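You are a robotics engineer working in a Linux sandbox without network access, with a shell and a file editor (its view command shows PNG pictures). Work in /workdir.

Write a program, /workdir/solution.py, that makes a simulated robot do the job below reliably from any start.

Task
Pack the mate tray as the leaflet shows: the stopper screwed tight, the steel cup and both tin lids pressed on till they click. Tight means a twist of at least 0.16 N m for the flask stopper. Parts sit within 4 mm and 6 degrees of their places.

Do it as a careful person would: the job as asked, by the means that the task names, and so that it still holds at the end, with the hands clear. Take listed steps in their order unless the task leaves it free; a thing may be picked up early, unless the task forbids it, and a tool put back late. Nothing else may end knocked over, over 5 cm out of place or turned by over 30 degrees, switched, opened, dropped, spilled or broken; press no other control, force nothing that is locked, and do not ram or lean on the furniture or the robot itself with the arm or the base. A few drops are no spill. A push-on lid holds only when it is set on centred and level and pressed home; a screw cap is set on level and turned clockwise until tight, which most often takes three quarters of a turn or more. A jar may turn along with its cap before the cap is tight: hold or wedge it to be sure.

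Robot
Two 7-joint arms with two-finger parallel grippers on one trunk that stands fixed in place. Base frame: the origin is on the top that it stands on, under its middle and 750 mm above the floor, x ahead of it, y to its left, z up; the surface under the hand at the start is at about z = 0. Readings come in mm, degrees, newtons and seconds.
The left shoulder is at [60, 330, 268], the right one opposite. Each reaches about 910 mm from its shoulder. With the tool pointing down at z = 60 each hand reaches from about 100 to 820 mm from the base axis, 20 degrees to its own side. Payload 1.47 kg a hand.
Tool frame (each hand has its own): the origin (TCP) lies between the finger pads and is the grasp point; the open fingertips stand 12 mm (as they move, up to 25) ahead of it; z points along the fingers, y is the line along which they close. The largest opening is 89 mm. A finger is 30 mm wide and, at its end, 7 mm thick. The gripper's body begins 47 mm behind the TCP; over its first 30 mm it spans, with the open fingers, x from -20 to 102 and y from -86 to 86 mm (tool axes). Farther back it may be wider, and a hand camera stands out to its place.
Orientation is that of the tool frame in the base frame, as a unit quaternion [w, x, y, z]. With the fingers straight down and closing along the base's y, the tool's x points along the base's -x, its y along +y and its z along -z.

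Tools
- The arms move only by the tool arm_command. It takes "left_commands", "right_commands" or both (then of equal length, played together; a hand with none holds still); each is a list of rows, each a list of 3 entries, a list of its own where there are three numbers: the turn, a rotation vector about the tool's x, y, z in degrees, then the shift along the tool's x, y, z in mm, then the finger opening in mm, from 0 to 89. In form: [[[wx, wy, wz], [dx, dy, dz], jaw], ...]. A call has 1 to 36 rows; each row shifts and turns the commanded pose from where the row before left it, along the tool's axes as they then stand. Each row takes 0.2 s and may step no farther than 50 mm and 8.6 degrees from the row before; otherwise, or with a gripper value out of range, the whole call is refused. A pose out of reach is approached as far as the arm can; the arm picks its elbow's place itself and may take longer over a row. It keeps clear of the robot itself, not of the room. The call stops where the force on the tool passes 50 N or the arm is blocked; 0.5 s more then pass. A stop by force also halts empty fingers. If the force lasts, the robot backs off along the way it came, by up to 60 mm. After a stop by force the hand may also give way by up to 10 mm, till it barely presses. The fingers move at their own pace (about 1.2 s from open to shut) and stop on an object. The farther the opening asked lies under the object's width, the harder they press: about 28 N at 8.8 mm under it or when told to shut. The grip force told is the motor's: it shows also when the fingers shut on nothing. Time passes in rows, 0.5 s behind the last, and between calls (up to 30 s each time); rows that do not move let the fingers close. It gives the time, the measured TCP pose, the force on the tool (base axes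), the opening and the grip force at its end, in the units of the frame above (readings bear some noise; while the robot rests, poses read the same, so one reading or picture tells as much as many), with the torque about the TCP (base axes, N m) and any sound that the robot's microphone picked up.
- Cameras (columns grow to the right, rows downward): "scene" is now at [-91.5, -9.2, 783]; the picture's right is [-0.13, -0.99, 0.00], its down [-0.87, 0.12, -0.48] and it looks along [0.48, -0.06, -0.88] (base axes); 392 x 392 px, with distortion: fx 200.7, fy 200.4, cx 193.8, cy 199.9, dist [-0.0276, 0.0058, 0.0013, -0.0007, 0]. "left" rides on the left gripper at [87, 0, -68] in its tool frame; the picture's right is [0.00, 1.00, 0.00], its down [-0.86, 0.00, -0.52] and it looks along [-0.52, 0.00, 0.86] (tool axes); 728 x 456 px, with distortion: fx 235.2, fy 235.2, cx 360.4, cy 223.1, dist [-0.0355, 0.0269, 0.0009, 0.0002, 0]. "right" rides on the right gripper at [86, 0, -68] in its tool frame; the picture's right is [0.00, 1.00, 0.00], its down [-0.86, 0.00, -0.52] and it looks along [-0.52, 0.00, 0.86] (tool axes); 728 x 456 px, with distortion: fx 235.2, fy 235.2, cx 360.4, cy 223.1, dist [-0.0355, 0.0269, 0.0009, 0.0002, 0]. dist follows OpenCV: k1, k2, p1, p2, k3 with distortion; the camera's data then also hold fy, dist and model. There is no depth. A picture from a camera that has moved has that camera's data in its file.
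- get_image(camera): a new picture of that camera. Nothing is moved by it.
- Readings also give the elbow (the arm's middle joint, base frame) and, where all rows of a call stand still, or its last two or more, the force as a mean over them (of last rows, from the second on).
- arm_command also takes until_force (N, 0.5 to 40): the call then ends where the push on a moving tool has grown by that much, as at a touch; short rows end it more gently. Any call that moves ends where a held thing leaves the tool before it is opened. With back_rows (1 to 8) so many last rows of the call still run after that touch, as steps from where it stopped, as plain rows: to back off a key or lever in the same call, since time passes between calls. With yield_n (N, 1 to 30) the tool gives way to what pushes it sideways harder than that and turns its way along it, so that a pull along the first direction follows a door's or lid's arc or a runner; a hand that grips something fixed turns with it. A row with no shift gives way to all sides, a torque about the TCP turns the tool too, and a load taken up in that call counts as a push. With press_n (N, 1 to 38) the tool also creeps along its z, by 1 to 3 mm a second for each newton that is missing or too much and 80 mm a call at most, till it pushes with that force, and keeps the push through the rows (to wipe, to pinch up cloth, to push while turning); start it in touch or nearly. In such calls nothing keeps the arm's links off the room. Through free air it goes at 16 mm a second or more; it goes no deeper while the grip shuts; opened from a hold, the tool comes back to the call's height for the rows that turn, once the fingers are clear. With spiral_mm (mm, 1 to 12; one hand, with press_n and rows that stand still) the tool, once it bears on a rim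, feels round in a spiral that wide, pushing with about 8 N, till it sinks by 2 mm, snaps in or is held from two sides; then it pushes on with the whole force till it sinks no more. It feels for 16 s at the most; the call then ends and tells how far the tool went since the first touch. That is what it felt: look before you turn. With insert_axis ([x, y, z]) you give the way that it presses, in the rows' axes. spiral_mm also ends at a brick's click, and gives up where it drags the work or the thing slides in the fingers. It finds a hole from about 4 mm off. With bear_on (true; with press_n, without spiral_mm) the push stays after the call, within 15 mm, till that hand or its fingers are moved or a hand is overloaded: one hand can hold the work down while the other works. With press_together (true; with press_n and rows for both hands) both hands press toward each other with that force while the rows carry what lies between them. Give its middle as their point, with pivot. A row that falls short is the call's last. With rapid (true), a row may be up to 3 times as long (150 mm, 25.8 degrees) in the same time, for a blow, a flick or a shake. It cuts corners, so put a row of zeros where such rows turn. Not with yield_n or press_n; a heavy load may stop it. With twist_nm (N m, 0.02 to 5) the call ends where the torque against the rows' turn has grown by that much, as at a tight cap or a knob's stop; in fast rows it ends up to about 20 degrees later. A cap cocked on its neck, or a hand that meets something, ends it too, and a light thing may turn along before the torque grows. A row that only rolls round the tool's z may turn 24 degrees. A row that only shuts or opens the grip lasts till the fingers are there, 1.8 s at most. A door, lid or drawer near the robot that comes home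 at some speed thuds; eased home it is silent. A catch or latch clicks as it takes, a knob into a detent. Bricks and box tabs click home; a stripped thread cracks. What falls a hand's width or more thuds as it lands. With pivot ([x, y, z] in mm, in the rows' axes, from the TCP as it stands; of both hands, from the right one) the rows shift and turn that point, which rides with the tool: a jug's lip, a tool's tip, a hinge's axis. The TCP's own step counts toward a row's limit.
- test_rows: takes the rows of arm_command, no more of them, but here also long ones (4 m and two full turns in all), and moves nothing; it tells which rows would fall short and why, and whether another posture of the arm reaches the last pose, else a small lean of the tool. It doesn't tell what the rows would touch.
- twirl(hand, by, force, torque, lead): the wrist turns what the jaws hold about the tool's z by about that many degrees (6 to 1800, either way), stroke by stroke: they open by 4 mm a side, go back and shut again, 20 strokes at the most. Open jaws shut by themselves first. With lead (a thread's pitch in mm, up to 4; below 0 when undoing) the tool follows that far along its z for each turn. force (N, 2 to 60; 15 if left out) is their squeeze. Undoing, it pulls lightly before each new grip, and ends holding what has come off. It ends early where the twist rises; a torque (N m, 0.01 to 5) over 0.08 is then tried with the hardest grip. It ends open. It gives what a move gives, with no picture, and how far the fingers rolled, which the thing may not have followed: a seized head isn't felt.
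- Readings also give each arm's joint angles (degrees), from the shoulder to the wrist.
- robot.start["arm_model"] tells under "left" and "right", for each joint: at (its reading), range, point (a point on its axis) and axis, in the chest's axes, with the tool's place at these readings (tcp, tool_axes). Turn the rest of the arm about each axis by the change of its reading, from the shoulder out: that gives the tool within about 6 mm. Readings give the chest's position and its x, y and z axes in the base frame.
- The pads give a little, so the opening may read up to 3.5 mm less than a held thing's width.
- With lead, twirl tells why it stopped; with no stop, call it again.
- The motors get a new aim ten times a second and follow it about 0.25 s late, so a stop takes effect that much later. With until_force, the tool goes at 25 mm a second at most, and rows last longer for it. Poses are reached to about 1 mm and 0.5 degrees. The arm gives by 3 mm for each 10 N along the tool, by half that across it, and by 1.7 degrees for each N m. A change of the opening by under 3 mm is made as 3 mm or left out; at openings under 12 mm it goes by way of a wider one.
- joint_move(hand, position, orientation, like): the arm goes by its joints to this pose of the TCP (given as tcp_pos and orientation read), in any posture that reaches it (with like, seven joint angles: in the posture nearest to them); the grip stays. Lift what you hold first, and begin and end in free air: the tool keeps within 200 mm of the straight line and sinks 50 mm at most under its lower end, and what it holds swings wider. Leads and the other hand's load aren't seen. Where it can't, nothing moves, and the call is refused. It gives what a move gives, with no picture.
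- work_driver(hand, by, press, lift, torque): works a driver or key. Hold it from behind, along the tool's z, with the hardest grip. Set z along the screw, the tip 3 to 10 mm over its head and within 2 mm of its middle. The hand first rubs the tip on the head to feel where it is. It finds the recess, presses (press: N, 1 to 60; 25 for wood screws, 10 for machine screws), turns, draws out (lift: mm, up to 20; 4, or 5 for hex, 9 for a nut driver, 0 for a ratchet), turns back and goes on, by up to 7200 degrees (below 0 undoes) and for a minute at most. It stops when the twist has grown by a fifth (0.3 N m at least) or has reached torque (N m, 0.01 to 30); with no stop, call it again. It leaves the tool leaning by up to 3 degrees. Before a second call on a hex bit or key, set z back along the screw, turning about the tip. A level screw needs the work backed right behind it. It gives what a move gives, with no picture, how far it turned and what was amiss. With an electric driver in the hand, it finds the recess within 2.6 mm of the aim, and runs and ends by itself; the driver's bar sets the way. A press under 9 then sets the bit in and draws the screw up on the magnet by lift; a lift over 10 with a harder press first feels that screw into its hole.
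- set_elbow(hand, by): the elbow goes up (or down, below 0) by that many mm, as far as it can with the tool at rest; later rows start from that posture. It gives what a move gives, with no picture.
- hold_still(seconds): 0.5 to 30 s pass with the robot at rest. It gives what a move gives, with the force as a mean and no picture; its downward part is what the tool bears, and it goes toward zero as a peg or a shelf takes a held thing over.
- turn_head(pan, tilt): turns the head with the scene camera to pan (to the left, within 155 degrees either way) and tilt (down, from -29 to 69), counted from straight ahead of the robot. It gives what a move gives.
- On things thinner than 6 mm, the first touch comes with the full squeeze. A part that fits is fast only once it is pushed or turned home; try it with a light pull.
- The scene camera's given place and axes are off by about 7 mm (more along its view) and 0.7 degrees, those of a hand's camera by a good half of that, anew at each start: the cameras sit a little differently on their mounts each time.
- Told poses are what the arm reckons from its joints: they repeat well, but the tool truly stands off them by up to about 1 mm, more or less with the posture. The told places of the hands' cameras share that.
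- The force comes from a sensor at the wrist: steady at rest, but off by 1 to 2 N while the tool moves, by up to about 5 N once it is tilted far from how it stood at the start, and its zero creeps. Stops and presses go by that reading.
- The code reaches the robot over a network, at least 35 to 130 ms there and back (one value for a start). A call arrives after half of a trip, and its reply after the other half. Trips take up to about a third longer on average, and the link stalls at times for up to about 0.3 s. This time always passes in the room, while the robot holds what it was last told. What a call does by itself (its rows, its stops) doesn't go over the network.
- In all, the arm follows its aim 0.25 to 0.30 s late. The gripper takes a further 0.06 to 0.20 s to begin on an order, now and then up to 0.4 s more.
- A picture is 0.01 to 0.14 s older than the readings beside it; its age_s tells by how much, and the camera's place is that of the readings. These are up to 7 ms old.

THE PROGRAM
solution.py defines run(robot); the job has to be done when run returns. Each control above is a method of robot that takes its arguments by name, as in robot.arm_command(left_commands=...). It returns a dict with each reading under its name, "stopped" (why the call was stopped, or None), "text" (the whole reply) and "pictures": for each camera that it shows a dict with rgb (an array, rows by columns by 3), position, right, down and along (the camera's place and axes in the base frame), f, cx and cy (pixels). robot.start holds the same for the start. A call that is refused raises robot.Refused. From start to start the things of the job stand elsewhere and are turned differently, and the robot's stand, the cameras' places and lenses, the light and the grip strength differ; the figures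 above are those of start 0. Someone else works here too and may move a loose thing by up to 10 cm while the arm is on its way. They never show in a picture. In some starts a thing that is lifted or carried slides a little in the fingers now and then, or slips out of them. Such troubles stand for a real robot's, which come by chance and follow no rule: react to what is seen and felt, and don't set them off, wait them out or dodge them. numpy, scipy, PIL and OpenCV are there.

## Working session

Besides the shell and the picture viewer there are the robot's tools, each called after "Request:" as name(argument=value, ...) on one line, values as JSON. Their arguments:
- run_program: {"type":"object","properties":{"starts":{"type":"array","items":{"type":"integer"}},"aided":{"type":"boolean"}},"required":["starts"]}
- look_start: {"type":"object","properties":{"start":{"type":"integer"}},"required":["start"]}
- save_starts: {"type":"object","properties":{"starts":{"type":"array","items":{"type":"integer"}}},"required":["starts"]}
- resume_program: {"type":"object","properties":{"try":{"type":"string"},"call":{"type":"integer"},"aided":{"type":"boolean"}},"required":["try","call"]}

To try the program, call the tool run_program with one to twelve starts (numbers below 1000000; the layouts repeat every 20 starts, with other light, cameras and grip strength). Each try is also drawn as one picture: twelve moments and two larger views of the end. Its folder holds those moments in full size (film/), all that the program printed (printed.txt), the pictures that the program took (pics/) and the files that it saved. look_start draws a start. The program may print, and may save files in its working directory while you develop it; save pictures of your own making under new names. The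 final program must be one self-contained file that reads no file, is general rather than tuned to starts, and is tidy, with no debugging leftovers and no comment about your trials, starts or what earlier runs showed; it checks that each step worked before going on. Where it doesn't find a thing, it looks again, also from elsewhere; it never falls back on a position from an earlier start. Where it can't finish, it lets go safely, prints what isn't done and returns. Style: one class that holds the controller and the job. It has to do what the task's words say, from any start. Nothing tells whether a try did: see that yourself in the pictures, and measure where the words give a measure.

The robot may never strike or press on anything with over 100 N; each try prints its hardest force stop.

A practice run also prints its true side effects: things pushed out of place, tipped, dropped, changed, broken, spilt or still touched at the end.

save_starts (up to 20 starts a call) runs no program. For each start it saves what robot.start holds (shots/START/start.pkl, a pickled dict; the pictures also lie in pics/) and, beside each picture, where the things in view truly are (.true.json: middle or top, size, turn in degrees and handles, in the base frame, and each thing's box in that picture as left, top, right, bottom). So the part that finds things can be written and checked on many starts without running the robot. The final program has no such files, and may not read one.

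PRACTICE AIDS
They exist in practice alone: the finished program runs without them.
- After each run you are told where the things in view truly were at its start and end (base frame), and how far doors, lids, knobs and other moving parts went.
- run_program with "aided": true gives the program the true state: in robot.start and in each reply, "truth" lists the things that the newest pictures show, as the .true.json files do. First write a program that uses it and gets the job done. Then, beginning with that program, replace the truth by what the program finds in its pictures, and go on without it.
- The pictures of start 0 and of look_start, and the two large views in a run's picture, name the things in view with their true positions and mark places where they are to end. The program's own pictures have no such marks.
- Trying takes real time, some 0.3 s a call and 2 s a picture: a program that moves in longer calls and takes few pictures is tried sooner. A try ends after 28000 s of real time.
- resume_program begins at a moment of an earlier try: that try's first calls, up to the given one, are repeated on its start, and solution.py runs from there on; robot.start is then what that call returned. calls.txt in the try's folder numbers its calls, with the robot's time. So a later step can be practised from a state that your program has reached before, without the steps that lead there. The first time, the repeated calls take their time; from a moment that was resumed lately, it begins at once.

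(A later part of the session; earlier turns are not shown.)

```bash
cd /workdir; cat src/6_robot.py
```

```text
# ---------------------------------------------------------------- the controller

OPEN, SHUT = 89, 0
CRUISE = 200      # whatever travels stays above this height
PARKED = 125      # an idle arm is turned outward by this much
HOVER = 60        # a hand looks and lifts this far over its grip
ATTEMPTS = 6      # tries for each part
STANDOFF = 90     # hands that meet in the air close in from this far
SPARE = 6         # what a plan leaves over at the arm's limits
OUTLOOKS = (420, 180), (360, 110), (360, -110)    # distance and turn of the hands for pictures of the whole table
STILL = [0, 0, 0], [0, 0, 0]

# Where a part is tried next, if it doesn't go in at its measured place.
OFFSETS = [(0, 0)] + [pose(rz=turn)[:2, 0] * reach
                      for reach, first in ((1.2, 0), (2.3, 30)) for turn in range(first, 360, 60)]
SLOT_OFFSETS = (0, 0), (-1, 0), (1, 0), (0, 0.9), (0, -0.9), (-2, 0), (2, 0)


class Refusal(RuntimeError):
    """The robot didn't accept a call."""


class MateTrayPacker:
    """Finds the parts and packs them one by one, checking each step.

    A step that goes wrong raises RuntimeError; it is then tried again after a new look.
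    """

    def __init__(self, robot):
        self.robot, self.now = robot, dict(robot.start)
        self.arms = {hand: arm_of(robot.start, hand) for hand in OTHER}
        self.mounts = {hand: pose() for hand in OTHER}
        self.aims = {hand: self.tool(hand) for hand in OTHER}
        self.jaws = {hand: OPEN for hand in OTHER}
        self.places = {"mast": pose(), **{f"{hand} base": pose(*self.arms[hand].base) for hand in OTHER}}
        self.seats = {name: (host, seat) for name, (host, seat, _) in HOLDERS.items()}
        self.tables = {}
        self.calibrated = False
        self.held = None
        self.packed = []
        self.attempt = None
        self.failures = []
        self.efforts = {}
        self.clicked = False

    # ------------------------------------------------------------ moving

    def call(self, control, **arguments):
        try:
            self.now = getattr(self.robot, control)(**arguments)
        except self.robot.Refused as refusal:
            raise Refusal(f"{control} was refused: {refusal}") from None
        self.clicked |= "snap" in str(self.now.get("heard"))
        return self.now["stopped"]

    def tool(self, hand):
        w, x, y, z = self.now[f"{hand}_orientation"]
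        return pose_from(self.now[f"{hand}_tcp_pos"], Rotation.from_quat([x, y, z, w]).as_matrix().T)

    def angles(self, hand):
        return np.array(self.now[f"{hand}_joint angles"])

    def play(self, hand, rows, **options):
        """Runs rows with one hand, and tells why they were stopped, if they were."""
        for first in range(0, len(rows), 36):
            if self.call("arm_command", **{f"{hand}_commands": rows[first:first + 36]}, **options):
                break
        for turn, shift, _ in rows:
            self.aims[hand] = self.aims[hand] @ pose(*shift, *turn)
        if self.now["stopped"] or "yield_n" in options:
            self.aims[hand] = self.tool(hand)
        return self.now["stopped"]

    def head_for(self, hand, goal, step, turn_step=8.0, **options):
        return self.play(hand, rows_between(self.aims[hand], goal, self.jaws[hand], step, turn_step), **options)

    def move(self, hand, goal, step=35.0, turn_step=8.0, **options):
        """Goes straight to a pose through free air."""
        stopped = self.head_for(hand, goal, step, turn_step, **options)
        if stopped or np.linalg.norm(self.tool(hand)[:3, 3] - goal[:3, 3]) > 6:
            self.aims[hand] = self.tool(hand)
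            raise RuntimeError(f"the {hand} hand fell short: {stopped}")

    def creep(self, hand, goal):
        """Goes among the things, slowly enough to stop at a touch."""
        self.move(hand, goal, 5.0, 3.0, until_force=5)

    def settle(self, hand, goal):
        """Goes to a pose nearby as exactly as the arm can."""
        self.swing(hand, goal, self.angles(hand))

    def set_jaws(self, hand, opening):
        self.jaws[hand] = opening
        self.play(hand, [[*STILL, opening]])

    def swing(self, hand, goal, angles):
        x, y, z, w = Rotation.from_matrix(goal[:3, :3]).as_quat()
        if self.call("joint_move", hand=hand, position=goal[:3, 3].tolist(),
                     orientation=[w, x, y, z], like=angles.tolist()):
            self.aims[hand] = self.tool(hand)
            raise RuntimeError(f"the {hand} arm was stopped: {self.now['stopped']}")
        self.aims[hand] = goal

    def load(self, hand):
        return self.held if self.held and self.held.hand == hand else None

    def aloft(self, hand, tool, load):
        """The pose over this one, drawn in as far as reach demands, that passes over all parts."""
        arm, lowest = self.arms[hand], tool[2, 3] - 25
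        if load:
            lowest = min(lowest, apply(tool @ load.pose, SHAPES[load.name].skin)[:, 2].min())
        above = raised(tool, max(CRUISE - lowest, 0))
        inward = pose(*pose(rz=bearing_of(arm, tool))[:3, 0] * -20)
        for _ in range(6):
            if self.elbow_room(hand, above) < 45 or (gap_between(pose(*arm.base), above) > 560
                                                     and angles_for(arm, raised(above, 12)) is None):
                above = inward @ above
        return above

    def room(self, tool, opening, load=None, ignore=None):
        """How far a hand and its load stay from the things."""
        things = [(SHAPES[name], place) for name, place in self.places.items() if name != ignore]
        room = room_around(gripper_shape(round(opening)), tool, things)
        return room_around(SHAPES[load.name], tool @ load.pose, things, room) if load else room

    def elbow_room(self, hand, tool, opening=60):
        """How far a hand stays from the other arm, while that one is parked."""
        other, arm = OTHER[hand], self.arms[OTHER[hand]]
        things = [(SHAPES[f"{other} {part}"], pose(*arm.base, rz=turn))
                  for part, turn in (("arm", -PARKED * arm.side), ("base", 0))]
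        return room_around(gripper_shape(round(opening)), tool, things, 45.0)

    def stance(self, hand, tool, spare=0):
        """The joint angles for a pose if the arm's links are free there, or None."""
        arm = self.arms[hand]
        angles = angles_for(arm, tool, spare / 2)
        if angles is None:
            return None
        links = links_of(arm, angles)
        wrist = links[12:][links[12:, 2] < 430]
        if len(wrist) and np.linalg.norm(wrist[:, :2] - arm.base[:2], axis=1).min() < 137 + spare:
            return None
        for name in ("mast", "wall", "leaflet"):
            if name in self.places and distance_to(
                    SHAPES[name].solids, apply(inverse(self.places[name]), links)).min() < 58 + spare:
                return None
        return angles

    def legs(self, hand, start, goal):
        """Poses with joint angles for a swing between two postures, or None if something is in its way."""
        arm, load = self.arms[hand], self.load(hand)
        change = np.abs(goal - start)
        tools = [posture(arm, angles)[0]
                 for angles in np.linspace(start, goal, int(max(change[:6].max() / 4, change[6] / 15)) + 3)]
        rooms = [min(self.room(tool, self.jaws[hand], load), self.elbow_room(hand, tool) - 20) for tool in tools]
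        if min(rooms) < min(20, rooms[0] - 1, rooms[-1] - 1):
            return None
        tilted = load and lean_of(tools[-1] @ DOWN) > 8 > max(lean_of(tools[end] @ load.pose) for end in (0, -1))
        count = int(max(change[0] / 100, change[6] / 60 if tilted else 0)) + 1
        legs = []
        for angles in np.linspace(start, goal, count + 1)[1:]:
            tool = posture(arm, angles)[0]
            if tilted:
                tool = upright(tool @ load.pose, tool[:3, 3]) @ inverse(load.pose)
            legs.append((tool, angles))
        return legs

    def travel(self, hand, goal):
        """Rises, swings over the things and comes straight down to a pose."""
        self.park(OTHER[hand])
        self.rise(hand)
        self.swing_to(hand, self.aloft(hand, goal, self.load(hand)))
        if self.tool(hand)[2, 3] > goal[2, 3] + 3:
            self.move(hand, goal)

    def rise(self, hand):
        above = self.aloft(hand, self.tool(hand), self.load(hand))
        if above[2, 3] > self.tool(hand)[2, 3] + 5:
            self.move(hand, above)

    def detours(self, hand, tool):
        """Postures near a pose that lead away from the wall, the mast and the other arm."""
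        arm, postures = self.arms[hand], []
        bearing, radius = bearing_of(arm, tool), gap_between(pose(*arm.base), tool)
        for turn, distance in ((0, 360), (-15, np.clip(radius, 330, 600)), (-15, 400)):
            detour = around(arm, bearing + turn * np.sign(bearing), distance, max(tool[2, 3], 320))
            detour[:3, :3] = pose(rz=turn * np.sign(bearing))[:3, :3] @ tool[:3, :3]
            postures.append(angles_for(arm, detour))
        return [angles for angles in postures if angles is not None]

    def routes(self, hand, goal):
        """The free ways to a pose, the straight one first; each is a list of poses with joint angles."""
        start, end = self.angles(hand), angles_for(self.arms[hand], goal)
        leaving, coming = self.detours(hand, self.tool(hand)), self.detours(hand, goal)
        routes = [[], *([via] for via in coming + leaving), *([a, b] for a in leaving for b in coming)]
        for route in routes if end is not None else ():
            legs = [self.legs(hand, *pair) for pair in zip([start, *route], [*route, end])]
            if None not in legs:
                yield sum(legs, [])[:-1] + [(goal, end)]

    def swing_to(self, hand, goal):
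        """Swings to a pose, by a detour if need be."""
        for route in self.routes(hand, goal):
            try:
                for tool, angles in route:
                    self.swing(hand, tool, angles)
                return
            except Refusal:
                continue
        raise RuntimeError(f"the {hand} hand has no free way")

    def park(self, hand):
        arm = self.arms[hand]
        rest = around(arm, -PARKED * arm.side, 440, 335)
        if gap_between(self.tool(hand), rest) > 20:
            self.rise(hand)
            self.swing_to(hand, rest)

    # ------------------------------------------------------------ looking

    def look(self, hand):
        self.call("hold_still", seconds=0.5)
        picture = self.robot.get_image(camera=hand)["pictures"][hand]
        gripper = gripper_shape(max(round(self.now[f"{hand}_opening"]), 11))
        view = view_of(picture, hand, [(gripper.solids[:-1], self.tool(hand))])
        view.camera = view.told @ self.mounts[hand]
        return view

    def scene(self):
        """Where all things are, the held part included."""
        if self.held:
            return {**self.places, self.held.name: self.tool(self.held.hand) @ self.held.pose}
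        return dict(self.places)

    def with_contents(self, name, place):
        """The places of a thing and of all that sits in it."""
        places = {name: place}
        for part, (host, seat) in self.seats.items():
            if host == name:
                places.update(self.with_contents(part, place @ seat))
        return places

    def put(self, name, place):
        self.places.update(self.with_contents(name, place))
        if name == "leaflet":
            self.places["wall"] = pose(place[0, 3] + 97, rz=-90)

    def measure(self, views, name, span=4.0):
        """Measures a thing near its known place; tells how much of it is in sight, and what share is confirmed."""
        places, start = self.scene(), self.places[name]
        standing = lean_of(start) < 1
        pivot = start if standing else pose(*apply(start, SHAPES[name].middle))
        turn = 0.0 if standing and (name == "straw" or not SHAPES[name].repeat) else 3.0
        end_on = standing and "divider" in name and all(
            abs(apply(inverse(start), view.camera[:3, 3])[1]) < 35 for view in views)
        spans = (0 if end_on else span, span, 0, 0, 0, turn)
        places[name] = best_shift(views, name, places, pivot, lattice(spans, (0.8, 0.8, 1, 1, 1, 1.5)))
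        seen, share = fit_edges(views, places, {name: (pivot, (3, 3, 0.7, 0.25, 0.25, turn) if name == "tray" else spans)})[name]
        if name == "tray":
            places[name] = at_height(upright(places[name], apply(places[name], (0, 0, SHAPES[name].high[2]))), 0)
        return places[name], seen, share

    def confirm(self, views, name, span=4.0):
        place, _, share = self.measure(views, name, span)
        if share < 0.35:
            raise RuntimeError(f"the {name} isn't where it was expected")
        self.put(name, place)

    def measure_held(self, view, spans=(0, 1, 10, 0, 12, 0)):
        """Measures how the held part sits between the fingers, where it may slide down or tip; tells if that worked."""
        name, tool, places = self.held.name, self.tool(self.held.hand), self.scene()
        pads = tool @ pose(z=finger_reach(self.held.width) - 8)
        pivot = upright(pads @ DOWN, pads[:3, 3])
        places[name] = best_shift([view], name, places, pivot, lattice(spans, (0.5, 0.5, 1, 1, 1, 1)))
        leeway = np.where(spans, (1.5, 0.7, 1, 1, 1, 1), (0.3, 0.3, 0, 0.3, 0.2, 0.1))
        _, share = fit_edges([view], places, {name: (pivot, leeway)})[name]
        if share > 0.3:
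            self.held.pose = inverse(tool) @ places[name]
        return share > 0.3

    # ------------------------------------------------------------ finding

    def views_of(self, hand, place):
        """Close pictures of a place from three sides."""
        arm, views = self.arms[hand], []
        bearing, radius = bearing_of(arm, place), gap_between(pose(*arm.base), place)
        for turn in (180, 60, -60):
            for height, inward in ((225, 0), (225, 60), (290, 0), (290, 80), (300, 160)):
                tool = around(arm, bearing, max(radius - inward, 250 + inward), height, turn)
                if (self.stance(hand, tool, SPARE) is not None and self.room(tool, OPEN, self.load(hand)) > 25
                        and self.elbow_room(hand, tool, OPEN) > 40):
                    self.travel(hand, tool)
                    views.append(self.look(hand))
                    break
        return views

    def overview(self, radius, turn):
        """Pictures of the whole table."""
        views = []
        for hand, arm in self.arms.items():
            self.set_jaws(hand, OPEN)
            for bearing in (-55, -15, 25, 60):
                self.travel(hand, around(arm, bearing * arm.side, radius, 335, turn))
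                views.append(self.look(hand))
            self.tables.setdefault(hand, table_colour(views[-4:]))
        return views

    def spots_of(self, name, fallen):
        """The coloured spots of a thing and of what stands out of it."""
        spots = {colour: points for colour, points in SHAPES[name].spots.items() if colour != "table" or not fallen}
        for part, place in list(self.with_contents(name, pose()).items())[1:]:
            colour, points = next(iter(SHAPES[part].spots.items()))
            points = np.c_[apply(place, points[:, :3]), points[:, 3:] @ place[:3, :3].T]
            points = points[points[:, 2] > SHAPES[name].high[2] + 2]
            if len(points):
                spots.setdefault(colour, points)
        return spots

    def sightings(self, views, name, area, fallen):
        """The places where the pictures may show a thing, each with its scores for colours and edges."""
        spots, scene, own = self.spots_of(name, fallen), self.scene(), self.with_contents(name, pose())
        known = {other: place for other, place in scene.items() if other not in own and (
            other == "leaflet" or not SHAPES[other].spots or next(iter(spots)) in SHAPES[other].spots)}
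        poses, scores = search(views, self.tables, name, spots, area, known, fallen)
        for found, colours in zip(poses, scores):
            if not (self.calibrated and SHAPES[name].edges):
                yield Record(place=found, colours=colours, edges=1.0)
            elif colours > max(0.75 * scores[0], 0.4):
                for turn in (0, 180) if name == "tray" else (0,):
                    places = {**scene, **self.with_contents(name, found @ pose(rz=turn))}
                    edges = refine(views, name, places, fallen)
                    yield Record(place=places[name], colours=colours, edges=edges)

    def find(self, views, name, area=WHOLE_TABLE, fallen=False):
        """Searches the pictures for a thing; tells whether they show it."""
        found = list(self.sightings(views, name, area, False)) if name not in HOLDERS else []
        if fallen and name in STEPS and not any(each.edges > 0.6 and each.colours > 0.5 for each in found):
            found += self.sightings(views, name, area, True)
        best = max(found, key=lambda each: each.colours * each.edges, default=None)
        if best is None or best.edges < 0.3 or best.colours < 0.45:
            return False
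        self.put(name, best.place)
        return True

    def seek(self, views, names, fallen=False):
        """Finds the things, looking from elsewhere for those that the pictures don't show."""
        for outlook in (None, *OUTLOOKS[::-1]):
            if outlook:
                views += self.overview(*outlook)
            names = [name for name in names if not self.find(views, name, fallen=fallen) and name != "carton"]
            if not names:
                return
        raise RuntimeError(f"the {names[0]} is nowhere to be seen")

    def calibrate(self, views):
        """Fits the cameras' seats on the hands and the things' places to each other."""
        loose = {name: (place, (3, 3, 0, 0, 0, 2 if SHAPES[name].repeat and name != "straw" else 0))
                 for name, place in self.places.items() if SHAPES[name].edges}
        self.calibrated = True
        return fit_edges(views, self.places, loose, (6, 5, 4, 3, 2, 1.5, 1.5), self.mounts)

    def survey(self):
        """Finds all things on the table, first by their colours, then by their edges."""
        for hand in OTHER:
            self.move(hand, at_height(self.tool(hand), 335))
        views = self.overview(*OUTLOOKS[0])
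        self.seek(views, LOOSE)
        for hand in reversed(self.arms):
            views += self.views_of(hand, self.places["tray"])
        self.calibrate(views)
        self.seek(views, [name for name in LOOSE if SHAPES[name].edges
                          and not self.find(views, name, area_around(self.places[name], 15))])
        return self.calibrate(views)

    def look_again(self, hand, name, spot):
        """Looks around the spot of a mishap, and searches for all that isn't where it was; tells what is missing."""
        views, missing = self.views_of(hand, spot), []
        for thing in dict.fromkeys([*(each for each in LOOSE if SHAPES[each].edges), name]):
            if thing in self.packed or thing == name and (self.held or name == "stopper" and self.is_in_place(name)):
                continue
            if thing in self.places:
                place, seen, share = self.measure(views, thing)
                if share > 0.4 and seen > 30:
                    self.put(thing, place)
                if share > 0.4 or gap_between(self.places[thing], spot) > 200 or seen < 60 and thing != name:
                    continue
            self.seats.pop(thing, None)
            if not self.find(views, thing, area_around(spot, 230), fallen=True):
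                missing.append(thing)
        return views, missing

    # ------------------------------------------------------------ planning

    def effort(self, load, tool, opening):
        """What it costs to bring a hand down to a pose to take or leave a load; infinite if that can't be done."""
        key = load.hand, opening, (np.round(tool, 2) + 0.0).tobytes()
        if key not in self.efforts:
            self.efforts[key] = self.effort_anew(load, tool, opening)
        return self.efforts[key]

    def effort_anew(self, load, tool, opening):
        hand, hover = load.hand, raised(tool, HOVER)
        if abs(tool[2, 1]) > 0.14 or apply(tool, gripper_shape(round(opening)).skin)[:, 2].min() < 0:
            return np.inf
        angles = self.stance(hand, tool, SPARE)
        if angles is None or self.stance(hand, hover, SPARE) is None:
            return np.inf
        room, elbow_room = self.room(tool, opening, None, load.name), self.elbow_room(hand, tool, opening)
        above = self.aloft(hand, hover, load)
        if room <= 2 or self.stance(hand, above) is None:
            return np.inf
        for share in (0, 0.3, 0.6, 1):
            between = hover + share * (above - hover)
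            room = min(room, self.room(between, opening, None, load.name))
            elbow_room = min(elbow_room, self.elbow_room(hand, between, opening))
            if room <= 2 or elbow_room < 8 or (gap_between(hover, between) > 1
                                               and self.room(between, opening, load, load.name) < 6):
                return np.inf
        radius = gap_between(pose(*self.arms[hand].base), tool)
        failures = sum(hand == other and np.abs(tool - failed)[:3, :3].max() < 0.4 and gap_between(tool, failed) < 40
                       for other, failed in self.failures)
        return (5 * failures + 20 / room + (45 - elbow_room) ** 2 / 50 + max(abs(angles[6]) - 110, 0) / 25
                + max(abs(radius - 420) - 150, 0) / 50)

    def best_goal(self, load, goals):
        """The cheapest of the goals for a part in a hand, with its cost."""
        costs = []
        for goal in goals:
            tool = goal @ inverse(load.pose)
            blind = (self.places["tray"] - tool)[:3, 3] @ tool[:3, 0]
            costs.append(self.effort(load, tool, load.width + 9) + max(blind, -30) / 25)
        return goals[np.argmin(costs)], min(costs)

    def best_transfer(self, name, source, goals, tilts):
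        """The cheapest hand, grip and goal for carrying a part from the source to one of the goals, or None."""
        model, best = SHAPES[name], Record(cost=np.inf)
        for tilt in tilts:
            for hand in OTHER:
                for grip in grips_of(name, tilt):
                    plan = Record(name=name, hand=hand, pose=inverse(grip), width=model.width, jaw=model.jaw)
                    plan.cost = self.effort(plan, source @ grip, model.jaw) + abs(tilt) / 6
                    if plan.cost < best.cost:
                        plan.goal, cost = self.best_goal(plan, goals)
                        plan.cost += cost + abs(wrap(yaw_of(plan.goal) - yaw_of(source))) / 200
                        best = min(best, plan, key=lambda each: each.cost)
            if best.cost < abs(tilt) / 6 + 4:
                break
        return best if best.cost < np.inf else None

    def homes(self, name, exact):
        """A part's place in the tray, turned as the leaflet draws it or in any way that fits."""
        host, place, _ = STEPS[name]
        turn = SHAPES[name].repeat if exact or "divider" in name else 0
        return [self.places[host] @ place @ pose(rz=angle) for angle in range(0, 360, turn or 15)]

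    def plan_packing(self, name, source):
        """A way to pack a part; if that is easy enough, turned just as the leaflet draws it."""
        tilts = (0, -15, 15, -25, 25) if STEPS[name][0] == "tray" else (0,)
        plan = self.best_transfer(name, source, self.homes(name, True), tilts)
        if SHAPES[name].repeat and (plan is None or plan.cost > 12):
            plan = self.best_transfer(name, source, self.homes(name, False), tilts)
        return plan

    def free_spots(self, name):
        """The best spots on the table for setting a part down."""
        points = np.array([(x, y, 10.0) for x in range(180, 481, 25) for y in range(-275, 276, 25)])
        room = np.min([distance_to(SHAPES[other].solids, apply(inverse(place), points))
                       for other, place in self.places.items() if other != name], axis=0)
        merit = np.minimum(room, 95) - np.linalg.norm(points[:, :2] - (320, 0), axis=1) / 15
        return [pose(*points[index, :2]) for index in np.argsort(-merit)[:12] if room[index] > 45]

    def plan_relay(self, name):
        """A way to stand a part on a free spot from which it can be packed, or None."""
        for spot in self.free_spots(name) if name not in HOLDERS else ():
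            if self.plan_packing(name, spot):
                goals = [spot @ pose(rz=turn) for turn in range(0, 360, 15)]
                plan = self.best_transfer(name, self.places[name], goals, (0, -15, 15, -25, 25, -35, 35))
                if plan:
                    return plan
        return None

    def meeting_for(self, giving, taking):
        """A part's pose in the air at which one hand can give it to the other, with its cost."""
        grips = {each.hand: inverse(each.pose) for each in (giving, taking)}
        room = min(room_around(gripper_shape(round(giving.jaw)), grips[giving.hand] @ pose(z=-back),
                               [(gripper_shape(taking.jaw), grips[taking.hand])]) for back in (0, 20))
        for roll in (0, -30, 30, -60, 60, -90, 90, -120, 120, -150, 150, 180) if room > 2 else ():
            place = meeting(self.arms[giving.hand].side, *grips.values(), roll)
            tools = [(hand, place @ grip @ pose(z=-back)) for hand, grip in grips.items() for back in (0, STANDOFF)]
            if all(tool[2, 2] < 0.1 and self.stance(hand, tool, 20) is not None for hand, tool in tools):
                return place, 20 / room
        return None, np.inf

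    def plan_handover(self, name):
        """A way for one hand to pick up a part that has fallen over and for the other to take it, or None."""
        model, source = SHAPES[name], self.places[name]
        pinches, width = pinches_of(name, source)
        givings = [Record(name=name, hand=hand, pose=inverse(pinch), width=width, jaw=width + 16)
                   for hand in OTHER for pinch in pinches]
        for giving in givings:
            tool = source @ inverse(giving.pose)
            giving.cost = self.effort(giving, tool, giving.jaw) + lean_of(tool @ DOWN) / 10
        best = Record(cost=np.inf)
        for giving in sorted(givings, key=lambda each: each.cost):
            for grip in grips_of(name, 0) if giving.cost < best.cost - 2 else ():
                square = np.abs(giving.pose[1, :3] @ grip[:3, :2]).max() > 0.99 or "divider" in name
                taking = Record(name=name, hand=OTHER[giving.hand], pose=inverse(grip), width=model.width, jaw=model.jaw)
                place, cost = self.meeting_for(giving, taking) if square else (None, np.inf)
                if place is not None:
                    cost += giving.cost + min(self.best_goal(taking, self.homes(name, False))[1], 30)
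                    if cost < best.cost:
                        best = Record(cost=cost, giving=giving, taking=taking, place=place)
        return best if best.cost < np.inf else None
```

```bash
cd /workdir; cat src/7_job.py; cat dev/aided.py dev/common.py tools/build.py
```

```text
    # ------------------------------------------------------------ handling

    def feel_down(self, hand, stages, force, **options):
        """Goes down by stages of (depth, mm a row) till the push has grown by that force."""
        down, rows = self.tool(hand)[:3, :3].T @ (0, 0, -1), []
        for depth, step in stages:
            count = int(np.ceil(depth / step))
            rows += [[[0, 0, 0], (down * depth / max(count, 1)).tolist(), self.jaws[hand]]] * count
        return self.play(hand, rows, until_force=force, **options)

    def lean(self, hand, force):
        """Bears down harder by that force, without being pushed aside; tells the force reached."""
        give = give_of(self.arms[hand], self.angles(hand))
        self.head_for(hand, pose(*-force * give) @ self.aims[hand], 4.0)
        return self.now[f"{hand}_ft_force"][2]

    def holds(self, hand, width):
        self.set_jaws(hand, SHUT)
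        return abs(self.now[f"{hand}_opening"] - width) < 3

    def reach_for(self, name, hand, grip, opening):
        """Closes in on a thing, looking at it on the way."""
        self.attempt = hand, self.places[name] @ grip
        self.travel(hand, self.aloft(hand, raised(self.places[name] @ grip, HOVER + 10), None))
        self.jaws[hand] = opening
        self.confirm([self.look(hand)], name)
        self.creep(hand, raised(self.places[name] @ grip, HOVER))
        self.confirm([self.look(hand)], name)
        self.settle(hand, raised(self.places[name] @ grip, HOVER))
        self.creep(hand, self.places[name] @ grip)
        self.confirm([self.look(hand)], name)

    def take(self, plan):
        """Grips a part as planned and lifts it."""
        name, hand, grip = plan.name, plan.hand, inverse(plan.pose)
        if "divider" in name:
            self.attempt = hand, self.places[name] @ grip
            self.confirm(self.views_of(hand, self.places[name]), name, 8.0)
        self.reach_for(name, hand, grip, plan.jaw)
        if not self.holds(hand, plan.width):
            raise RuntimeError(f"the fingers didn't get the {name}")
        self.seats.pop(name, None)
        source = self.places.pop(name)
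        x, _, z = (inverse(self.tool(hand)) @ source - plan.pose)[:3, 3]
        self.held = Record(name=name, hand=hand, pose=pose(x, 0, z) @ plan.pose, width=plan.width,
                           rest=source if lean_of(plan.pose @ DOWN) > 55 else None, seat=None, tried=False)
        self.move(hand, raised(self.aims[hand], HOVER), 12)

    def hand_over(self, plan):
        """Passes the held part to the other hand."""
        name, giver, taker = self.held.name, self.held.hand, plan.taking.hand
        giving, taking = plan.place @ inverse(self.held.pose), plan.place @ inverse(plan.taking.pose)
        self.held.tried = True
        self.travel(giver, giving)
        self.set_jaws(taker, plan.taking.jaw)
        self.swing_to(taker, taking @ pose(z=-STANDOFF))
        try:
            self.creep(taker, taking)
            if not self.holds(taker, plan.taking.width):
                raise RuntimeError(f"the {taker} hand didn't get the {name}")
        except RuntimeError:
            self.set_jaws(taker, plan.taking.jaw)
            self.move(taker, taking @ pose(z=-STANDOFF), 15)
            raise
        self.set_jaws(giver, plan.giving.jaw)
        self.held = Record(name=name, hand=taker, pose=plan.taking.pose, width=plan.taking.width,
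                           rest=None, seat=None, tried=False)
        self.attempt = taker, taking
        self.move(giver, giving @ pose(z=-STANDOFF), 15)

    def leave(self, host, seat):
        """Notes that the held part now sits in a host."""
        self.seats[self.held.name] = host, seat
        self.places[self.held.name], self.held = self.places[host] @ seat, None

    def withdraw(self, hand, opening):
        self.set_jaws(hand, opening)
        self.move(hand, raised(self.aims[hand], HOVER), 15)

    def set_down(self, place):
        """Sets the held part on the table."""
        name, hand = self.held.name, self.held.hand
        self.attempt = hand, place @ inverse(self.held.pose)
        self.travel(hand, self.aloft(hand, raised(place @ inverse(self.held.pose), 30), self.held))
        self.measure_held(self.look(hand))
        self.creep(hand, raised(place @ inverse(self.held.pose), 30))
        self.feel_down(hand, [(40, 1.5)], 4)
        opening = min(self.held.width + 22, OPEN)
        self.places[name], self.held = place, None
        self.withdraw(hand, opening)

    def sink(self, home, depth):
        """Feels the held part down toward the tool's home pose; tells whether it got there."""
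        name, hand = self.held.name, self.held.hand

        def height():
            return self.tool(hand)[2, 3] - home[2, 3]

        if "divider" in name and self.feel_down(hand, [(min(12, height() - 4), 1.2)], 5, yield_n=1):
            return False
        for leaning in (False, True):
            if leaning:
                self.lean(hand, 8)
                self.lean(hand, -8)
            slow = np.clip(height() - depth + 8, 0, max(height() - 4, 0))
            self.feel_down(hand, [(slow, 1.2), (height() - 4 - slow, 4), (16, 1.5)], 3)
            if height() < SEATED.get(name, min(12, depth / 2)):
                return True
        return False

    def insert(self, host, seat, depth):
        """Lines the held part up over its seat in the host, and feels it in."""
        name, hand = self.held.name, self.held.hand

        def over(height):
            return raised(self.places[host] @ seat @ inverse(self.held.pose), height)

        def line_up():
            view = self.look(hand)
            if not self.measure_held(view):
                raise RuntimeError(f"the {name} doesn't sit in the fingers as it should")
            self.confirm([view], host)
            if self.stance(hand, over(0)) is None or self.room(over(0), self.held.width + 9) < 0:
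                self.held.tried = True
                raise RuntimeError(f"the {name} can't be put in as it is held")

        self.attempt, self.clicked = (hand, over(0)), False
        self.travel(hand, self.aloft(hand, over(depth + 25), self.held))
        line_up()
        self.creep(hand, over(depth + 12))
        for x, y in SLOT_OFFSETS if "divider" in name else OFFSETS:
            line_up()
            self.settle(hand, pose(*over(0)[:3, :2] @ (x, y)) @ over(depth + 5))
            if self.sink(over(0), depth):
                break
            self.move(hand, at_height(self.aims[hand], over(depth + 12)[2, 3]), 10)
        else:
            self.held.tried = True
            raise RuntimeError(f"the {name} doesn't go into the {host}")
        if name not in SEATED or name == "cup":
            self.lean(hand, 9)
            self.lean(hand, -9)

    def put_back(self):
        """Puts the held part into its holder if it has one, or else on a free spot."""
        load, self.efforts = self.held, {}
        turns = [pose(rz=turn) for turn in range(0, 360, 15)]
        if load.name in HOLDERS and load.rest is None:
            host, seat, depth = HOLDERS[load.name]
            goal, cost = self.best_goal(load, [self.places[host] @ seat @ turn
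                                               for turn in turns[::12 if "divider" in load.name else 1]])
            if cost < np.inf:
                seat = inverse(self.places[host]) @ goal
                self.insert(host, seat, depth)
                self.leave(host, seat)
                return self.withdraw(load.hand, SHAPES[load.name].jaw)
        if load.rest is not None:
            return self.set_down(load.rest)
        for spot in self.free_spots(load.name):
            goal, cost = self.best_goal(load, [spot @ turn for turn in turns])
            if cost < np.inf:
                return self.set_down(goal)
        raise RuntimeError(f"there is no room to set the {load.name} down")

    def touch_top(self, hand, name):
        """Sets the shut fingertips on a packed part; tells how far it stands over its place."""
        top = self.places[name][:3, 3] + (0, 0, SHAPES[name].high[2] + finger_reach(SHUT))
        self.set_jaws(hand, SHUT)
        self.settle(hand, pose_from(top + (0, 0, 14), self.tool(hand)[:3, :3].T))
        self.feel_down(hand, [(22, 1.5)], 3)
        return self.tool(hand)[2, 3] - top[2]

    def press_on(self, hand, name):
        """Presses on a lid or the cup, harder and harder, till it clicks."""
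        self.touch_top(hand, name)
        rest, force = self.aims[hand], 0.0
        for _ in range(8):
            force = self.lean(hand, min(10, 47 - force))
            if self.clicked or force > 45.5:
                break
        self.head_for(hand, rest, 5.0)
        self.move(hand, raised(rest, 30), 15)
        if not self.clicked:
            raise RuntimeError(f"the {name} didn't click")

    def free_turn(self, hand, hold):
        """The first and last angle of the longest stroke that the hand has room for about a pose."""
        limits = []
        for direction in (-10, 10):
            limit, wrist = 0, angles_for(self.arms[hand], hold)[6]
            while abs(limit) < 170:
                tool = hold @ pose(rz=limit + direction)
                angles = self.stance(hand, tool)
                if (angles is None or abs(angles[6] - wrist) > 30 or self.elbow_room(hand, tool) < 20
                        or self.room(tool, 50, None, "stopper") < 3):
                    break
                limit, wrist = limit + direction, angles[6]
            limits.append(limit)
        return max(limits[0], limits[1] - 170), limits[1]

    def twist(self, hand, angle, force, turn_step, torque):
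        """Turns the stopper while pressing the flask down, so that the flask can't turn along.

        Tells whether the torque was reached.
        """
        self.lean(hand, force)
        torque -= min(self.now[f"{hand}_ft_torque"][2], 0.05)
        goal = self.aims[hand] @ pose(z=angle * 3 / 360, rz=angle)
        stopped = self.head_for(hand, goal, 5.0, turn_step, twist_nm=torque)
        if not stopped:
            self.lean(hand, -force)
        return "torque" in str(stopped)

    def regrip(self, hand, tool):
        self.set_jaws(hand, SHAPES["stopper"].width + 10)
        self.move(hand, tool, turn_step=24)
        self.settle(hand, tool)
        if not self.holds(hand, SHAPES["stopper"].width):
            raise RuntimeError("the fingers lost the stopper")

    def screw(self, hand):
        """Runs the stopper down its thread by strokes, then tightens it."""
        hold = at_height(self.tool(hand), self.places["flask"][2, 3] + 183)
        first, last = self.free_turn(hand, hold)
        seated = last > 20 and self.twist(hand, last, 22, 10, 0.15)
        for _ in range(1300 // max(last - first, 40)):
            self.regrip(hand, hold @ pose(rz=first))
            if seated:
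                break
            seated = self.twist(hand, last - first, 22, 10, 0.15)
        for force in (28, 38):
            if self.twist(hand, min(last - first, 60), force, 2.5, 0.33):
                return
            self.regrip(hand, hold @ pose(rz=first))
        raise RuntimeError("the stopper didn't get tight")

    # ------------------------------------------------------------ the job

    def is_in_place(self, name):
        return name in self.seats and self.seats[name][0] == STEPS[name][0]

    def fetch(self, name):
        """Takes a part with a grip that can pack it; if need be, it is first moved or stood up."""
        for _ in range(3):
            self.efforts = {}
            plan = self.plan_packing(name, self.places[name])
            relay = self.plan_relay(name) if plan is None or plan.cost > 12 else None
            if relay and (plan is None or relay.cost < plan.cost - 4):
                self.take(relay)
                self.set_down(relay.goal)
                continue
            elif plan:
                self.take(plan)
                goal = plan.goal
            elif plan := lean_of(self.places[name]) > 20 and self.plan_handover(name):
                self.take(plan.giving)
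                self.hand_over(plan)
                self.efforts = {}
                goal, cost = self.best_goal(self.held, self.homes(name, True))
                if cost > 12:
                    goal, cost = self.best_goal(self.held, self.homes(name, False))
                if cost == np.inf:
                    self.put_back()
                    continue
            else:
                break
            self.held.seat = inverse(self.places[STEPS[name][0]]) @ goal
            return
        raise RuntimeError(f"neither hand can fetch the {name}")

    def stow(self, name):
        """Puts the held part into its place, fastens it and checks it."""
        (host, _, depth), hand, seat = STEPS[name], self.held.hand, self.held.seat
        self.insert(host, seat, depth)
        self.leave(host, seat)
        if name == "stopper":
            return self.tighten(hand)
        self.withdraw(hand, SHAPES[name].width + 9)
        self.confirm([self.look(hand)], name)
        if host != "tray":
            self.press_on(hand, name)

    def tighten(self, hand):
        """Screws down the stopper, on which the hand's fingers lie, and checks it."""
        self.screw(hand)
        self.withdraw(hand, SHAPES["stopper"].width + 9)
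        if self.touch_top(hand, "stopper") > 3:
            raise RuntimeError("the stopper isn't down on its seat")

    def finish(self, name):
        """Carries a part's step on from where it stands."""
        if not self.is_in_place(name) or STEPS[name][0] != "tray" and name != "stopper" and not self.clicked:
            if not self.held:
                self.fetch(name)
            self.stow(name)
        elif name == "stopper":
            self.efforts = {}
            plan = self.best_transfer(name, self.places[name], [self.places[name]], (0,))
            if plan is None:
                raise RuntimeError("neither hand can reach the stopper")
            self.reach_for("flask", plan.hand, self.seats[name][1] @ inverse(plan.pose), plan.jaw)
            self.regrip(plan.hand, self.aims[plan.hand])
            self.tighten(plan.hand)

    def get_clear(self):
        """Lifts the working hand after a mishap; tells where that happened."""
        hand, spot = self.attempt
        self.settle(hand, self.tool(hand))
        if not self.held:
            self.set_jaws(hand, min(self.now[f"{hand}_opening"] + 9, OPEN))
        elif not self.holds(hand, self.held.width):
            spot, self.held = self.scene()[self.held.name], None
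            self.set_jaws(hand, 30)
        self.rise(hand)
        return hand, spot

    def recover(self, name):
        """Gets clear after a mishap, and looks where things are now."""
        self.failures.append(self.attempt)
        hand, spot = self.get_clear()
        views, missing = self.look_again(hand, name, spot)
        if self.held and (missing or self.held.tried or self.held.seat is None):
            self.put_back()
        elif self.held:
            self.held.tried = True
        if missing:
            self.seek(views, missing, fallen=True)

    def pack(self, name):
        """Does one step of the leaflet; tells whether it worked."""
        for attempt in range(ATTEMPTS):
            try:
                if attempt:
                    self.recover(name)
                self.finish(name)
                self.packed.append(name)
                return True
            except RuntimeError as trouble:
                self.report(trouble)
        return False

    def report(self, trouble):
        print(f"Trouble: {trouble}.")

    def clear_away(self):
        """Sets down what is held, and takes both hands away."""
        try:
            if len(self.packed) < len(STEPS) and self.attempt:
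                self.get_clear()
            if self.held:
                self.put_back()
            for hand in OTHER:
                self.park(hand)
        except RuntimeError as trouble:
            self.report(trouble)

    def run(self):
        try:
            self.survey()
            for name in STEPS:
                if not self.pack(name):
                    break
        except RuntimeError as trouble:
            self.report(trouble)
        self.clear_away()
        left = [name for name in STEPS if name not in self.packed]
        print(f"Not packed: {', '.join(left)}." if left else "The tray is packed.")


def run(robot):
    MateTrayPacker(robot).run()
exec(open('/workdir/dev/common.py').read())
BACK={v:k for k,v in NAMES.items()}
class Dev(MateTrayPacker):
    def vs(s,name,T):
        t=s.robot.truth.get(BACK.get(name,name))
        if not t: return None
        if t['tilt']>3: return np.round(apply(T,SHAPES[name].middle)-t['centre'],1).tolist(),'tilt %.0f/%.0f'%(lean_of(T),t['tilt'])
        P=poses([t])[name]; return np.round(T[:3,3]-P[:3,3],1).tolist(),round(wrap(yaw_of(T)-yaw_of(P),SHAPES[name].repeat or 1e-9))
    def look(s,hand):
        v=super().look(hand); p=dict(s.robot.pics.pop()); p['png']=cv2.imencode('.png',p.pop('rgb'))[1]
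        pickle.dump(dict(pic=p,hand=hand,tool=s.tool(hand),opening=s.now[hand+'_opening'],places=dict(s.places),seats=dict(s.seats),tables=dict(s.tables),held=s.held and dict(vars(s.held)),mounts=dict(s.mounts),truth=dict(s.robot.truth),step=s.step,packed=list(s.packed),now={k:v for k,v in s.now.items() if k not in('pictures','text','truth')}),s.looks); s.looks.flush(); s.nl+=1
        return v
    def measure(s,views,name,*a):
        r=super().measure(views,name,*a)
        log('  measure',name,'look',s.nl-1,'moved',six(inverse(s.places[name])@r[0]),'seen %d share %.2f'%r[1:],'vs truth',s.vs(name,r[0])); return r
    def sightings(s,views,name,area,fallen):
        r=list(super().sightings(views,name,area,fallen))
        if s.step!='survey': log('  find',name,'fallen' if fallen else 'standing','look',s.nl-1,[('%.2f %.2f'%(e.colours,e.edges),s.vs(name,e.place)) for e in r])
        return r
    def fit_held(s,view,slack):
        r=super().fit_held(view,slack); P=pose(z=12)
        log('  held%d'%slack,s.held.name,'look',s.nl-1,'moved',six(inverse(P)@r[0]@inverse(s.held.pose)@P),'seen %d share %.2f'%r[1:],'vs truth',s.vs(s.held.name,s.tool(s.held.hand)@r[0])); return r
    def sink(s,home,depth):
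        r=super().sink(home,depth); log('  short by %.1f'%(s.tool(s.held.hand)[2,3]-home[2,3]),s.held.name,r,s.now[s.held.hand+'_ft_torque']); return r
    def take(s,plan):
        log('  PLAN',plan.name,plan.hand,'cost %.1f'%plan.cost,'lean %.0f'%lean_of(s.places[plan.name]@inverse(plan.pose)@DOWN),'grip %.0f'%lean_of(plan.pose@DOWN),np.round(s.places[plan.name][:3,3])); super().take(plan)
        if plan.name in s.drops: s.drop(plan.hand,*s.drops.pop(plan.name))
    def drop(s,hand,rise,tilt):
        log('DROP',s.held.name,rise,tilt); s.move(hand,raised(s.aims[hand],rise)@pose(ry=tilt)); s.play(hand,[[*STILL,min(s.held.width+12,89)]]); s.call('hold_still',seconds=2.0); raise RuntimeError('test drop')
    def touch_top(s,h,n):
        r=super().touch_top(h,n); log('  top of',n,'%.1f'%r); return r
    def report(s,t): log('TROUBLE',s.step,t); print(s.step,':',str(t)[:90])
    def keep(s,tag):
        log('KEEP',tag,'call',s.robot.n); s.states[tag]=pickle.dumps({k:v for k,v in vars(s).items() if k in('places','mounts','jaws','held','packed','arms','aims','seats','tables','calibrated','attempt','failures','clicked')}); pickle.dump(s.states,open('states.pkl','wb'))
    def pack(s,name):
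        if name in s.packed: return True
        if STOP and list(STEPS).index(name)>list(STEPS).index(STOP): raise Exception('stop')
        s.step=name; log('==',name,s.now['time_s']); s.keep(name); return super().pack(name)
    def recover(s,name):
        s.keep('recover%d'%s.robot.n); super().recover(name)
    def survey(s):
        if RESUME:
            vars(s).update(pickle.loads(pickle.load(open('/workdir/runs/%s/states.pkl'%RESUME[0],'rb'))[RESUME[1]]))
            if RESUME[1].startswith('recover'): s.step=[n for n in STEPS if n not in s.packed][0]; s.recover(s.step)
            return
        r=super().survey(); log({h:six(T) for h,T in s.mounts.items()}); log({n:(s.vs(n,s.places[n]),round(float(r[n][1]),2)) for n in r})
RESUME=None
STOP=None
DROPS={}
def run(robot):
    robot.start.setdefault('arm_model',pickle.load(open('/workdir/shots/0/start.pkl','rb'))['arm_model'])
    d=Dev(Spy(robot)); d.looks=open('looks.pkl','wb'); d.nl=0; d.states={}; d.step='survey'; d.robot.handled=lambda: d.held and d.held.name; d.robot.hand=lambda: d.held.hand; d.drops=dict(DROPS)
    try: d.run()
    except Exception as e:
        import traceback; log(traceback.format_exc()); print('ERR',d.step,repr(e))
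    import resource; log('END packed',len(d.packed),'cpu %.0f'%time.process_time(),'MB',resource.getrusage(0).ru_maxrss//1024)
import pickle,time,os,json
NAMES={'mate tray':'tray','small gourd':'gourd','small yerba tin':'yerba tin','small sugar tin':'sugar tin','small flask':'flask','steel straw':'straw','straw brush':'brush','yerba tin lid':'yerba lid','sugar tin lid':'sugar lid','flask stopper':'stopper','steel cup':'cup','drilled block':'block','divider stand':'stand','cracker box':'carton'}
def poses(things):
    out={}
    for t in things:
        T=pose(*t['centre'][:2],t['foot_top_z'][0],0,0,t['yaw']); n=NAMES.get(t['name'],t['name'])
        out[n]=T@pose(0,1) if n=='straw' else T
    return out
LOG=open('log.txt','w')
def log(*a): print(*a,file=LOG,flush=True)
def six(T): return np.round(np.r_[T[:3,3],turn_of(T)],1).tolist()
class Spy:
    def __init__(s,robot): s.r=robot; s.start=robot.start; s.Refused=robot.Refused; s.n=0; s.truth={}; s.pics=[]; s.inhand=None; s.note(robot.start)
    def note(s,r):
        if 'left_orientation' in r: s.last=r
        for t in r.get('truth') or []:
            o=s.truth.get(t['name']); n=NAMES.get(t['name'],t['name'])
            if o and n!=s.handled() and (np.abs(np.subtract(o['centre'],t['centre'])).max()>4 or abs(o['tilt']-t['tilt'])>4): log('  SHIFT',n,o['centre'],o['yaw'],'->',t['centre'],t['yaw'],'tilt',t['tilt'])
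            s.truth[t['name']]=t
            if n==s.handled():
                h=s.hand(); w,x,y,z=s.last[h+'_orientation']; loc=Rotation.from_quat([x,y,z,w]).inv().apply(np.subtract(t['centre'],s.last[h+'_tcp_pos']))
                if s.inhand and s.inhand[:2]==(n,h) and np.abs(loc-s.inhand[2]).max()>2.5: log('  SLIDE',n,np.round(loc-s.inhand[2],1),'tilt',t['tilt'],'call',s.n)
                if not s.inhand or s.inhand[:2]!=(n,h) or np.abs(loc-s.inhand[2]).max()>2.5: s.inhand=n,h,loc
        if not s.handled(): s.inhand=None
    def handled(s): return None
    def __getattr__(s,k):
        def f(**a):
            s.n+=1
            try: r=getattr(s.r,k)(**a)
            except s.r.Refused as e: log('   #%d'%s.n,k,'REFUSED',e); raise
            s.note(r)
            if k=='get_image': s.pics.append(r['pictures'][a['camera']]); return r
            h=a.get('hand') or ('left' if 'left_commands' in a else 'right')
            if k not in('hold_still','test_rows'):
                o={x:v for x,v in a.items() if 'commands' not in x and x not in('position','orientation','like','hand')}
                extra={x:v for x,v in r.items() if x not in s.start and x not in('pictures','text','truth') and 'allow' not in x and 'stopped' not in x and 'mean' not in x and 'stops so' not in x}
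                log('   #%d %.1f'%(s.n,r['time_s']),k[:5],h[0],len(a.get(h+'_commands',[])) or '',o or '',r[h+'_tcp_pos'],'F',r[h+'_ft_force'],'Tz',r[h+'_ft_torque'][2],'o',r[h+'_opening'],(r['stopped'] or '').split(';')[0].replace('the force on the tool changed by as much as was asked','touch'),extra or '', np.round(r[h+'_joint angles']).astype(int).tolist() if k=='joint_move' else '')
            return r
        return f
import sys,glob
files=sorted(glob.glob('/workdir/src/[0-9]*.py'))
code=''.join(open(f).read() for f in files)
if len(sys.argv)>1: code+='\n\n'+open('/workdir/dev/'+sys.argv[1]+'.py').read()
for a in sys.argv[2:]: code=code.replace('\n'+a.split('=')[0]+'=','\n'+a+' #',1)
open('/workdir/solution.py','w').write(code); print(len(code.splitlines()),'lines')
```

```bash
cd /workdir; cat tools/t_held3.py tools/show.py tools/ms.sh tools/lg.sh tools/t_find.py tools/t_plan.py; ls runs | tr '\n' ' '; df -h /workdir | tail -1
```

```text
exec(open('/workdir/tools/show.py').read())
import collections
BACK={v:k for k,v in NAMES.items()}
E=collections.defaultdict(list)
only=sys.argv[1:]
for r in sorted(glob.glob('/workdir/runs/02[79]_*')):
    run=r.split('/')[-1]; Ls=load(run); held=None
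    for i,L in enumerate(Ls):
        if not L['held']: held=None; continue
        n=L['held']['name']
        if only and not any(o in n for o in only): continue
        m=state(L); v=view(L); first=held is None
        if first: held=Record(**L['held']); k=0
        m.held=held; k+=1
        ok=m.measure_held(v,(3,1.5,0,0,1,0)) if first else m.measure_held(v)
        t=L['truth'][BACK.get(n,n)]; T=L['tool']@held.pose; R=pose(rz=yaw_of(L['tool']@DOWN))[:3,:3]
        mid=SHAPES[n].middle if n!='straw' else np.array([0,-1,79.5])
        e=(apply(T,mid)-t['centre'])@R
        host=STEPS[n][0]; hp=m.measure([v],host)[0]; th=poses([L['truth'][BACK.get(host,host)]])[host]; et=(hp@STEPS[n][1]-th@STEPS[n][1])[:3,3]@R
        e[:2]-=et[:2]
        if k==2: E[n].append(np.r_[e,lean_of(T)-t['tilt']])
        if k>1 and k<9 and(np.abs(e[:2]).max()>1.6 or abs(e[2])>2.2 or abs(lean_of(T)-t['tilt'])>2.5 or not ok or t['tilt']>3): print(run[-2:],i,k,n,np.round(e,1),'tilt %.0f/%.0f'%(lean_of(T),t['tilt']),ok)
for n in E: e=np.array(E[n]); print('%12s'%n,'med',np.round(np.median(e,0),1),'mad',np.round(1.5*np.median(np.abs(e-np.median(e,0)),0),1))
exec(open('/workdir/tools/base.py').read())
def load(run):
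    f=open(f'/workdir/runs/{run}/looks.pkl','rb'); out=[]
    while True:
        try: o=pickle.load(f)
        except Exception: return out
        out+=o if isinstance(o,list) else [o]
def view(L):
    p=dict(L['pic']); p['rgb']=cv2.imdecode(p['png'],1)
    v=view_of(p,L["hand"],[(gripper_shape(max(11,round(L["opening"]))).solids[:-1],L['tool'])]); v.camera=v.told@L['mounts'][L['hand']]; v.rgb=p['rgb']; return v
def state(L):
    m=MateTrayPacker.__new__(MateTrayPacker); m.places=dict(L['places']); m.held=L['held'] and Record(**L['held']); m.now=L['now']; m.mounts=L['mounts']; m.packed=L['packed']; m.seats=dict(L.get('seats',{})); m.tables=L.get('tables'); m.calibrated=True; m.failures=[]; m.efforts={}; st=pickle.load(open('/workdir/shots/0/start.pkl','rb')); m.arms={h:arm_of(st,h) for h in OTHER}; return m
def draw(v,places,names,k=3,crop=None):
    im=cv2.resize(v.rgb[...,::-1].copy(),None,fx=k,fy=k,interpolation=cv2.INTER_CUBIC); U=[]
    for i,n in enumerate(names):
        E=edges_seen(v,n,places); uv=project(v.lens,v.camera,E[:,:3])*k+(k-1)/2; U.append(uv)
        for u,w in uv: cv2.circle(im,(int(u*16),int(w*16)),12,[(0,255,255),(255,0,255),(0,255,0)][i%3],-1,cv2.LINE_AA,4)
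    if crop: x0,y0,x1,y1=crop; im=im[y0*k:y1*k,x0*k:x1*k]
    return im
#!/bin/bash
# ms.sh run from-pattern [to-pattern]
sed -n "/$2/,/${3:-^END}/p" /workdir/runs/$1/log.txt | grep -E "measure|held|short|TROUBLE|SHIFT|^==|top of|heard|twist|find|lost" | sed 's/measure //; s/ moved//; s/seen //; s/share //; s/vs truth//; s/, /,/g; s/-0\.0\b/0/g; s/\b0\.0\b/0/g'| cut -c1-${W:-150}
#!/bin/bash
# lg.sh run [pattern]
cut -c1-${W:-230} /workdir/runs/$1/log.txt | grep -E "${2:-^==|measure|held|short|stopped|sound|press|twirl|Error|REFUSED}"
exec(open('/workdir/tools/show.py').read())
S=pickle.load(open('runs/set.pkl','rb'))
class T(MateTrayPacker):
    def move(s,*a): pass
    def tool(s,h): return pose()
    def overview(s,*a):
        if s.tables: raise RuntimeError('second overview')
        s.tables={h:table_colour([v for v in s.V[:8] if v.hand==h]) for h in OTHER}; return s.V[:8]
    def views_of(s,h,p): return [v for v in s.V[8:] if v.hand==h]
    def sightings(s,v,n,*a):
        r=list(super().sightings(v,n,*a)); s.log[n]=sorted(r,key=lambda e:-e.colours*e.edges); return r
for s in map(int,sys.argv[1:]):
    d=S[s]; P=poses(d['truth'].values()); m=T(Record(start=pickle.load(open('shots/0/start.pkl','rb')))); m.V=[view(L) for L in d['looks']]; m.log={}; t=time.time()
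    try: m.survey()
    except RuntimeError as e: print(s,'FAIL',e)
    out=[]
    for n,r in m.log.items():
        if n not in m.places: out.append('**%s missing %s'%(n,['%.2f %.2f %d'%(e.colours,e.edges,gap_between(e.place,P[n])) for e in r[:2]])); continue
        e=gap_between(m.places[n],P[n]); y=wrap(yaw_of(m.places[n])-yaw_of(P[n]),SHAPES[n].repeat or 1e-9)
        nxt=max([b.colours*b.edges for b in r if gap_between(b.place,r[0].place)>25 or n=='tray' and abs(wrap(yaw_of(b.place)-yaw_of(r[0].place)))>90]+[0])/(r[0].colours*r[0].edges)
        bad=e>(2.5 if n not in('leaflet','carton') else 12) or abs(y)>4
        if bad or r[0].colours<.62 or r[0].edges<(.45 if n!="carton" else .3) or nxt>(.6 if n!="tray" else .76) and n not in("leaflet","carton"): out.append('%s%s %.0f/%.0f c%.2f e%.2f n%.2f'%('**'*int(bad),n,e,y,r[0].colours,r[0].edges,nxt))
    print(s,'%.0fs'%(time.time()-t),'dm',[round(float(np.abs(np.r_[(D:=inverse(d['mounts'][h])@m.mounts[h])[:3,3],5*turn_of(D)]).max()),1) for h in OTHER],' | '.join(out),flush=True)
exec(open('/workdir/tools/show.py').read())
S=pickle.load(open('runs/set.pkl','rb'))
for s in map(int,sys.argv[1:]):
    m=MateTrayPacker(Record(start=pickle.load(open('shots/0/start.pkl','rb')))); P=poses(S[s]['truth'].values())
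    for n in LOOSE: m.put(n,P[n])
    out=[]; t=time.time()
    for n in STEPS:
        m.efforts={}; p=m.plan_packing(n,m.places[n]); tag=''; xy=tuple(m.places[n][:2,3])
        d=lambda p:'%s%s(%.0f)'%(p.hand[0],'' if lean_of(p.pose@DOWN)<1 else ' t%.0f'%lean_of(p.pose@DOWN),p.cost)
        if not p:
            r=m.plan_relay(n)
            if not r: out.append(n+' FAIL'); m.places[n]=m.homes(n,True)[0]; continue
            tag='RELAY %s@%d,%d '%(d(r),*r.goal[:2,3]); m.places[n]=r.goal; p=m.plan_packing(n,r.goal)
        m.places[n]=p.goal
        if tag or p.cost>9: out.append(n+'[%d,%d] '%xy+tag+d(p))
    print(s,'%.0fs'%(time.time()-t),'; '.join(out),flush=True)
002_start1 003_start0 004_start0 005_start9 006_start0 007_start6 007_start9 008_start0 009_start0 010_start0 011_start0 012_start0 013_start0 014_start0 015_start0 016_start0 017_start0 018_start0 019_start0 020_start20 020_start21 020_start22 020_start23 020_start24 020_start25 020_start26 020_start27 020_start28 020_start29 020_start30 020_start31 021_start28 022_start32 022_start33 022_start34 022_start35 022_start36 022_start37 022_start38 022_start39 022_start41 022_start42 022_start43 022_start46 023_start38 024_start38 025_start0 026_start60 026_start61 026_start62 026_start63 026_start64 026_start65 026_start66 026_start67 026_start68 026_start69 026_start70 026_start71 027_start60 028_start61 029_start62 029_start63 029_start64 029_start65 029_start66 029_start67 029_start68 029_start69 029_start70 029_start71 029_start72 029_start73 col.pkl held.pkl mount0.pkl set.pkl /dev/vda        252G  5.0G   77G   7% /
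```

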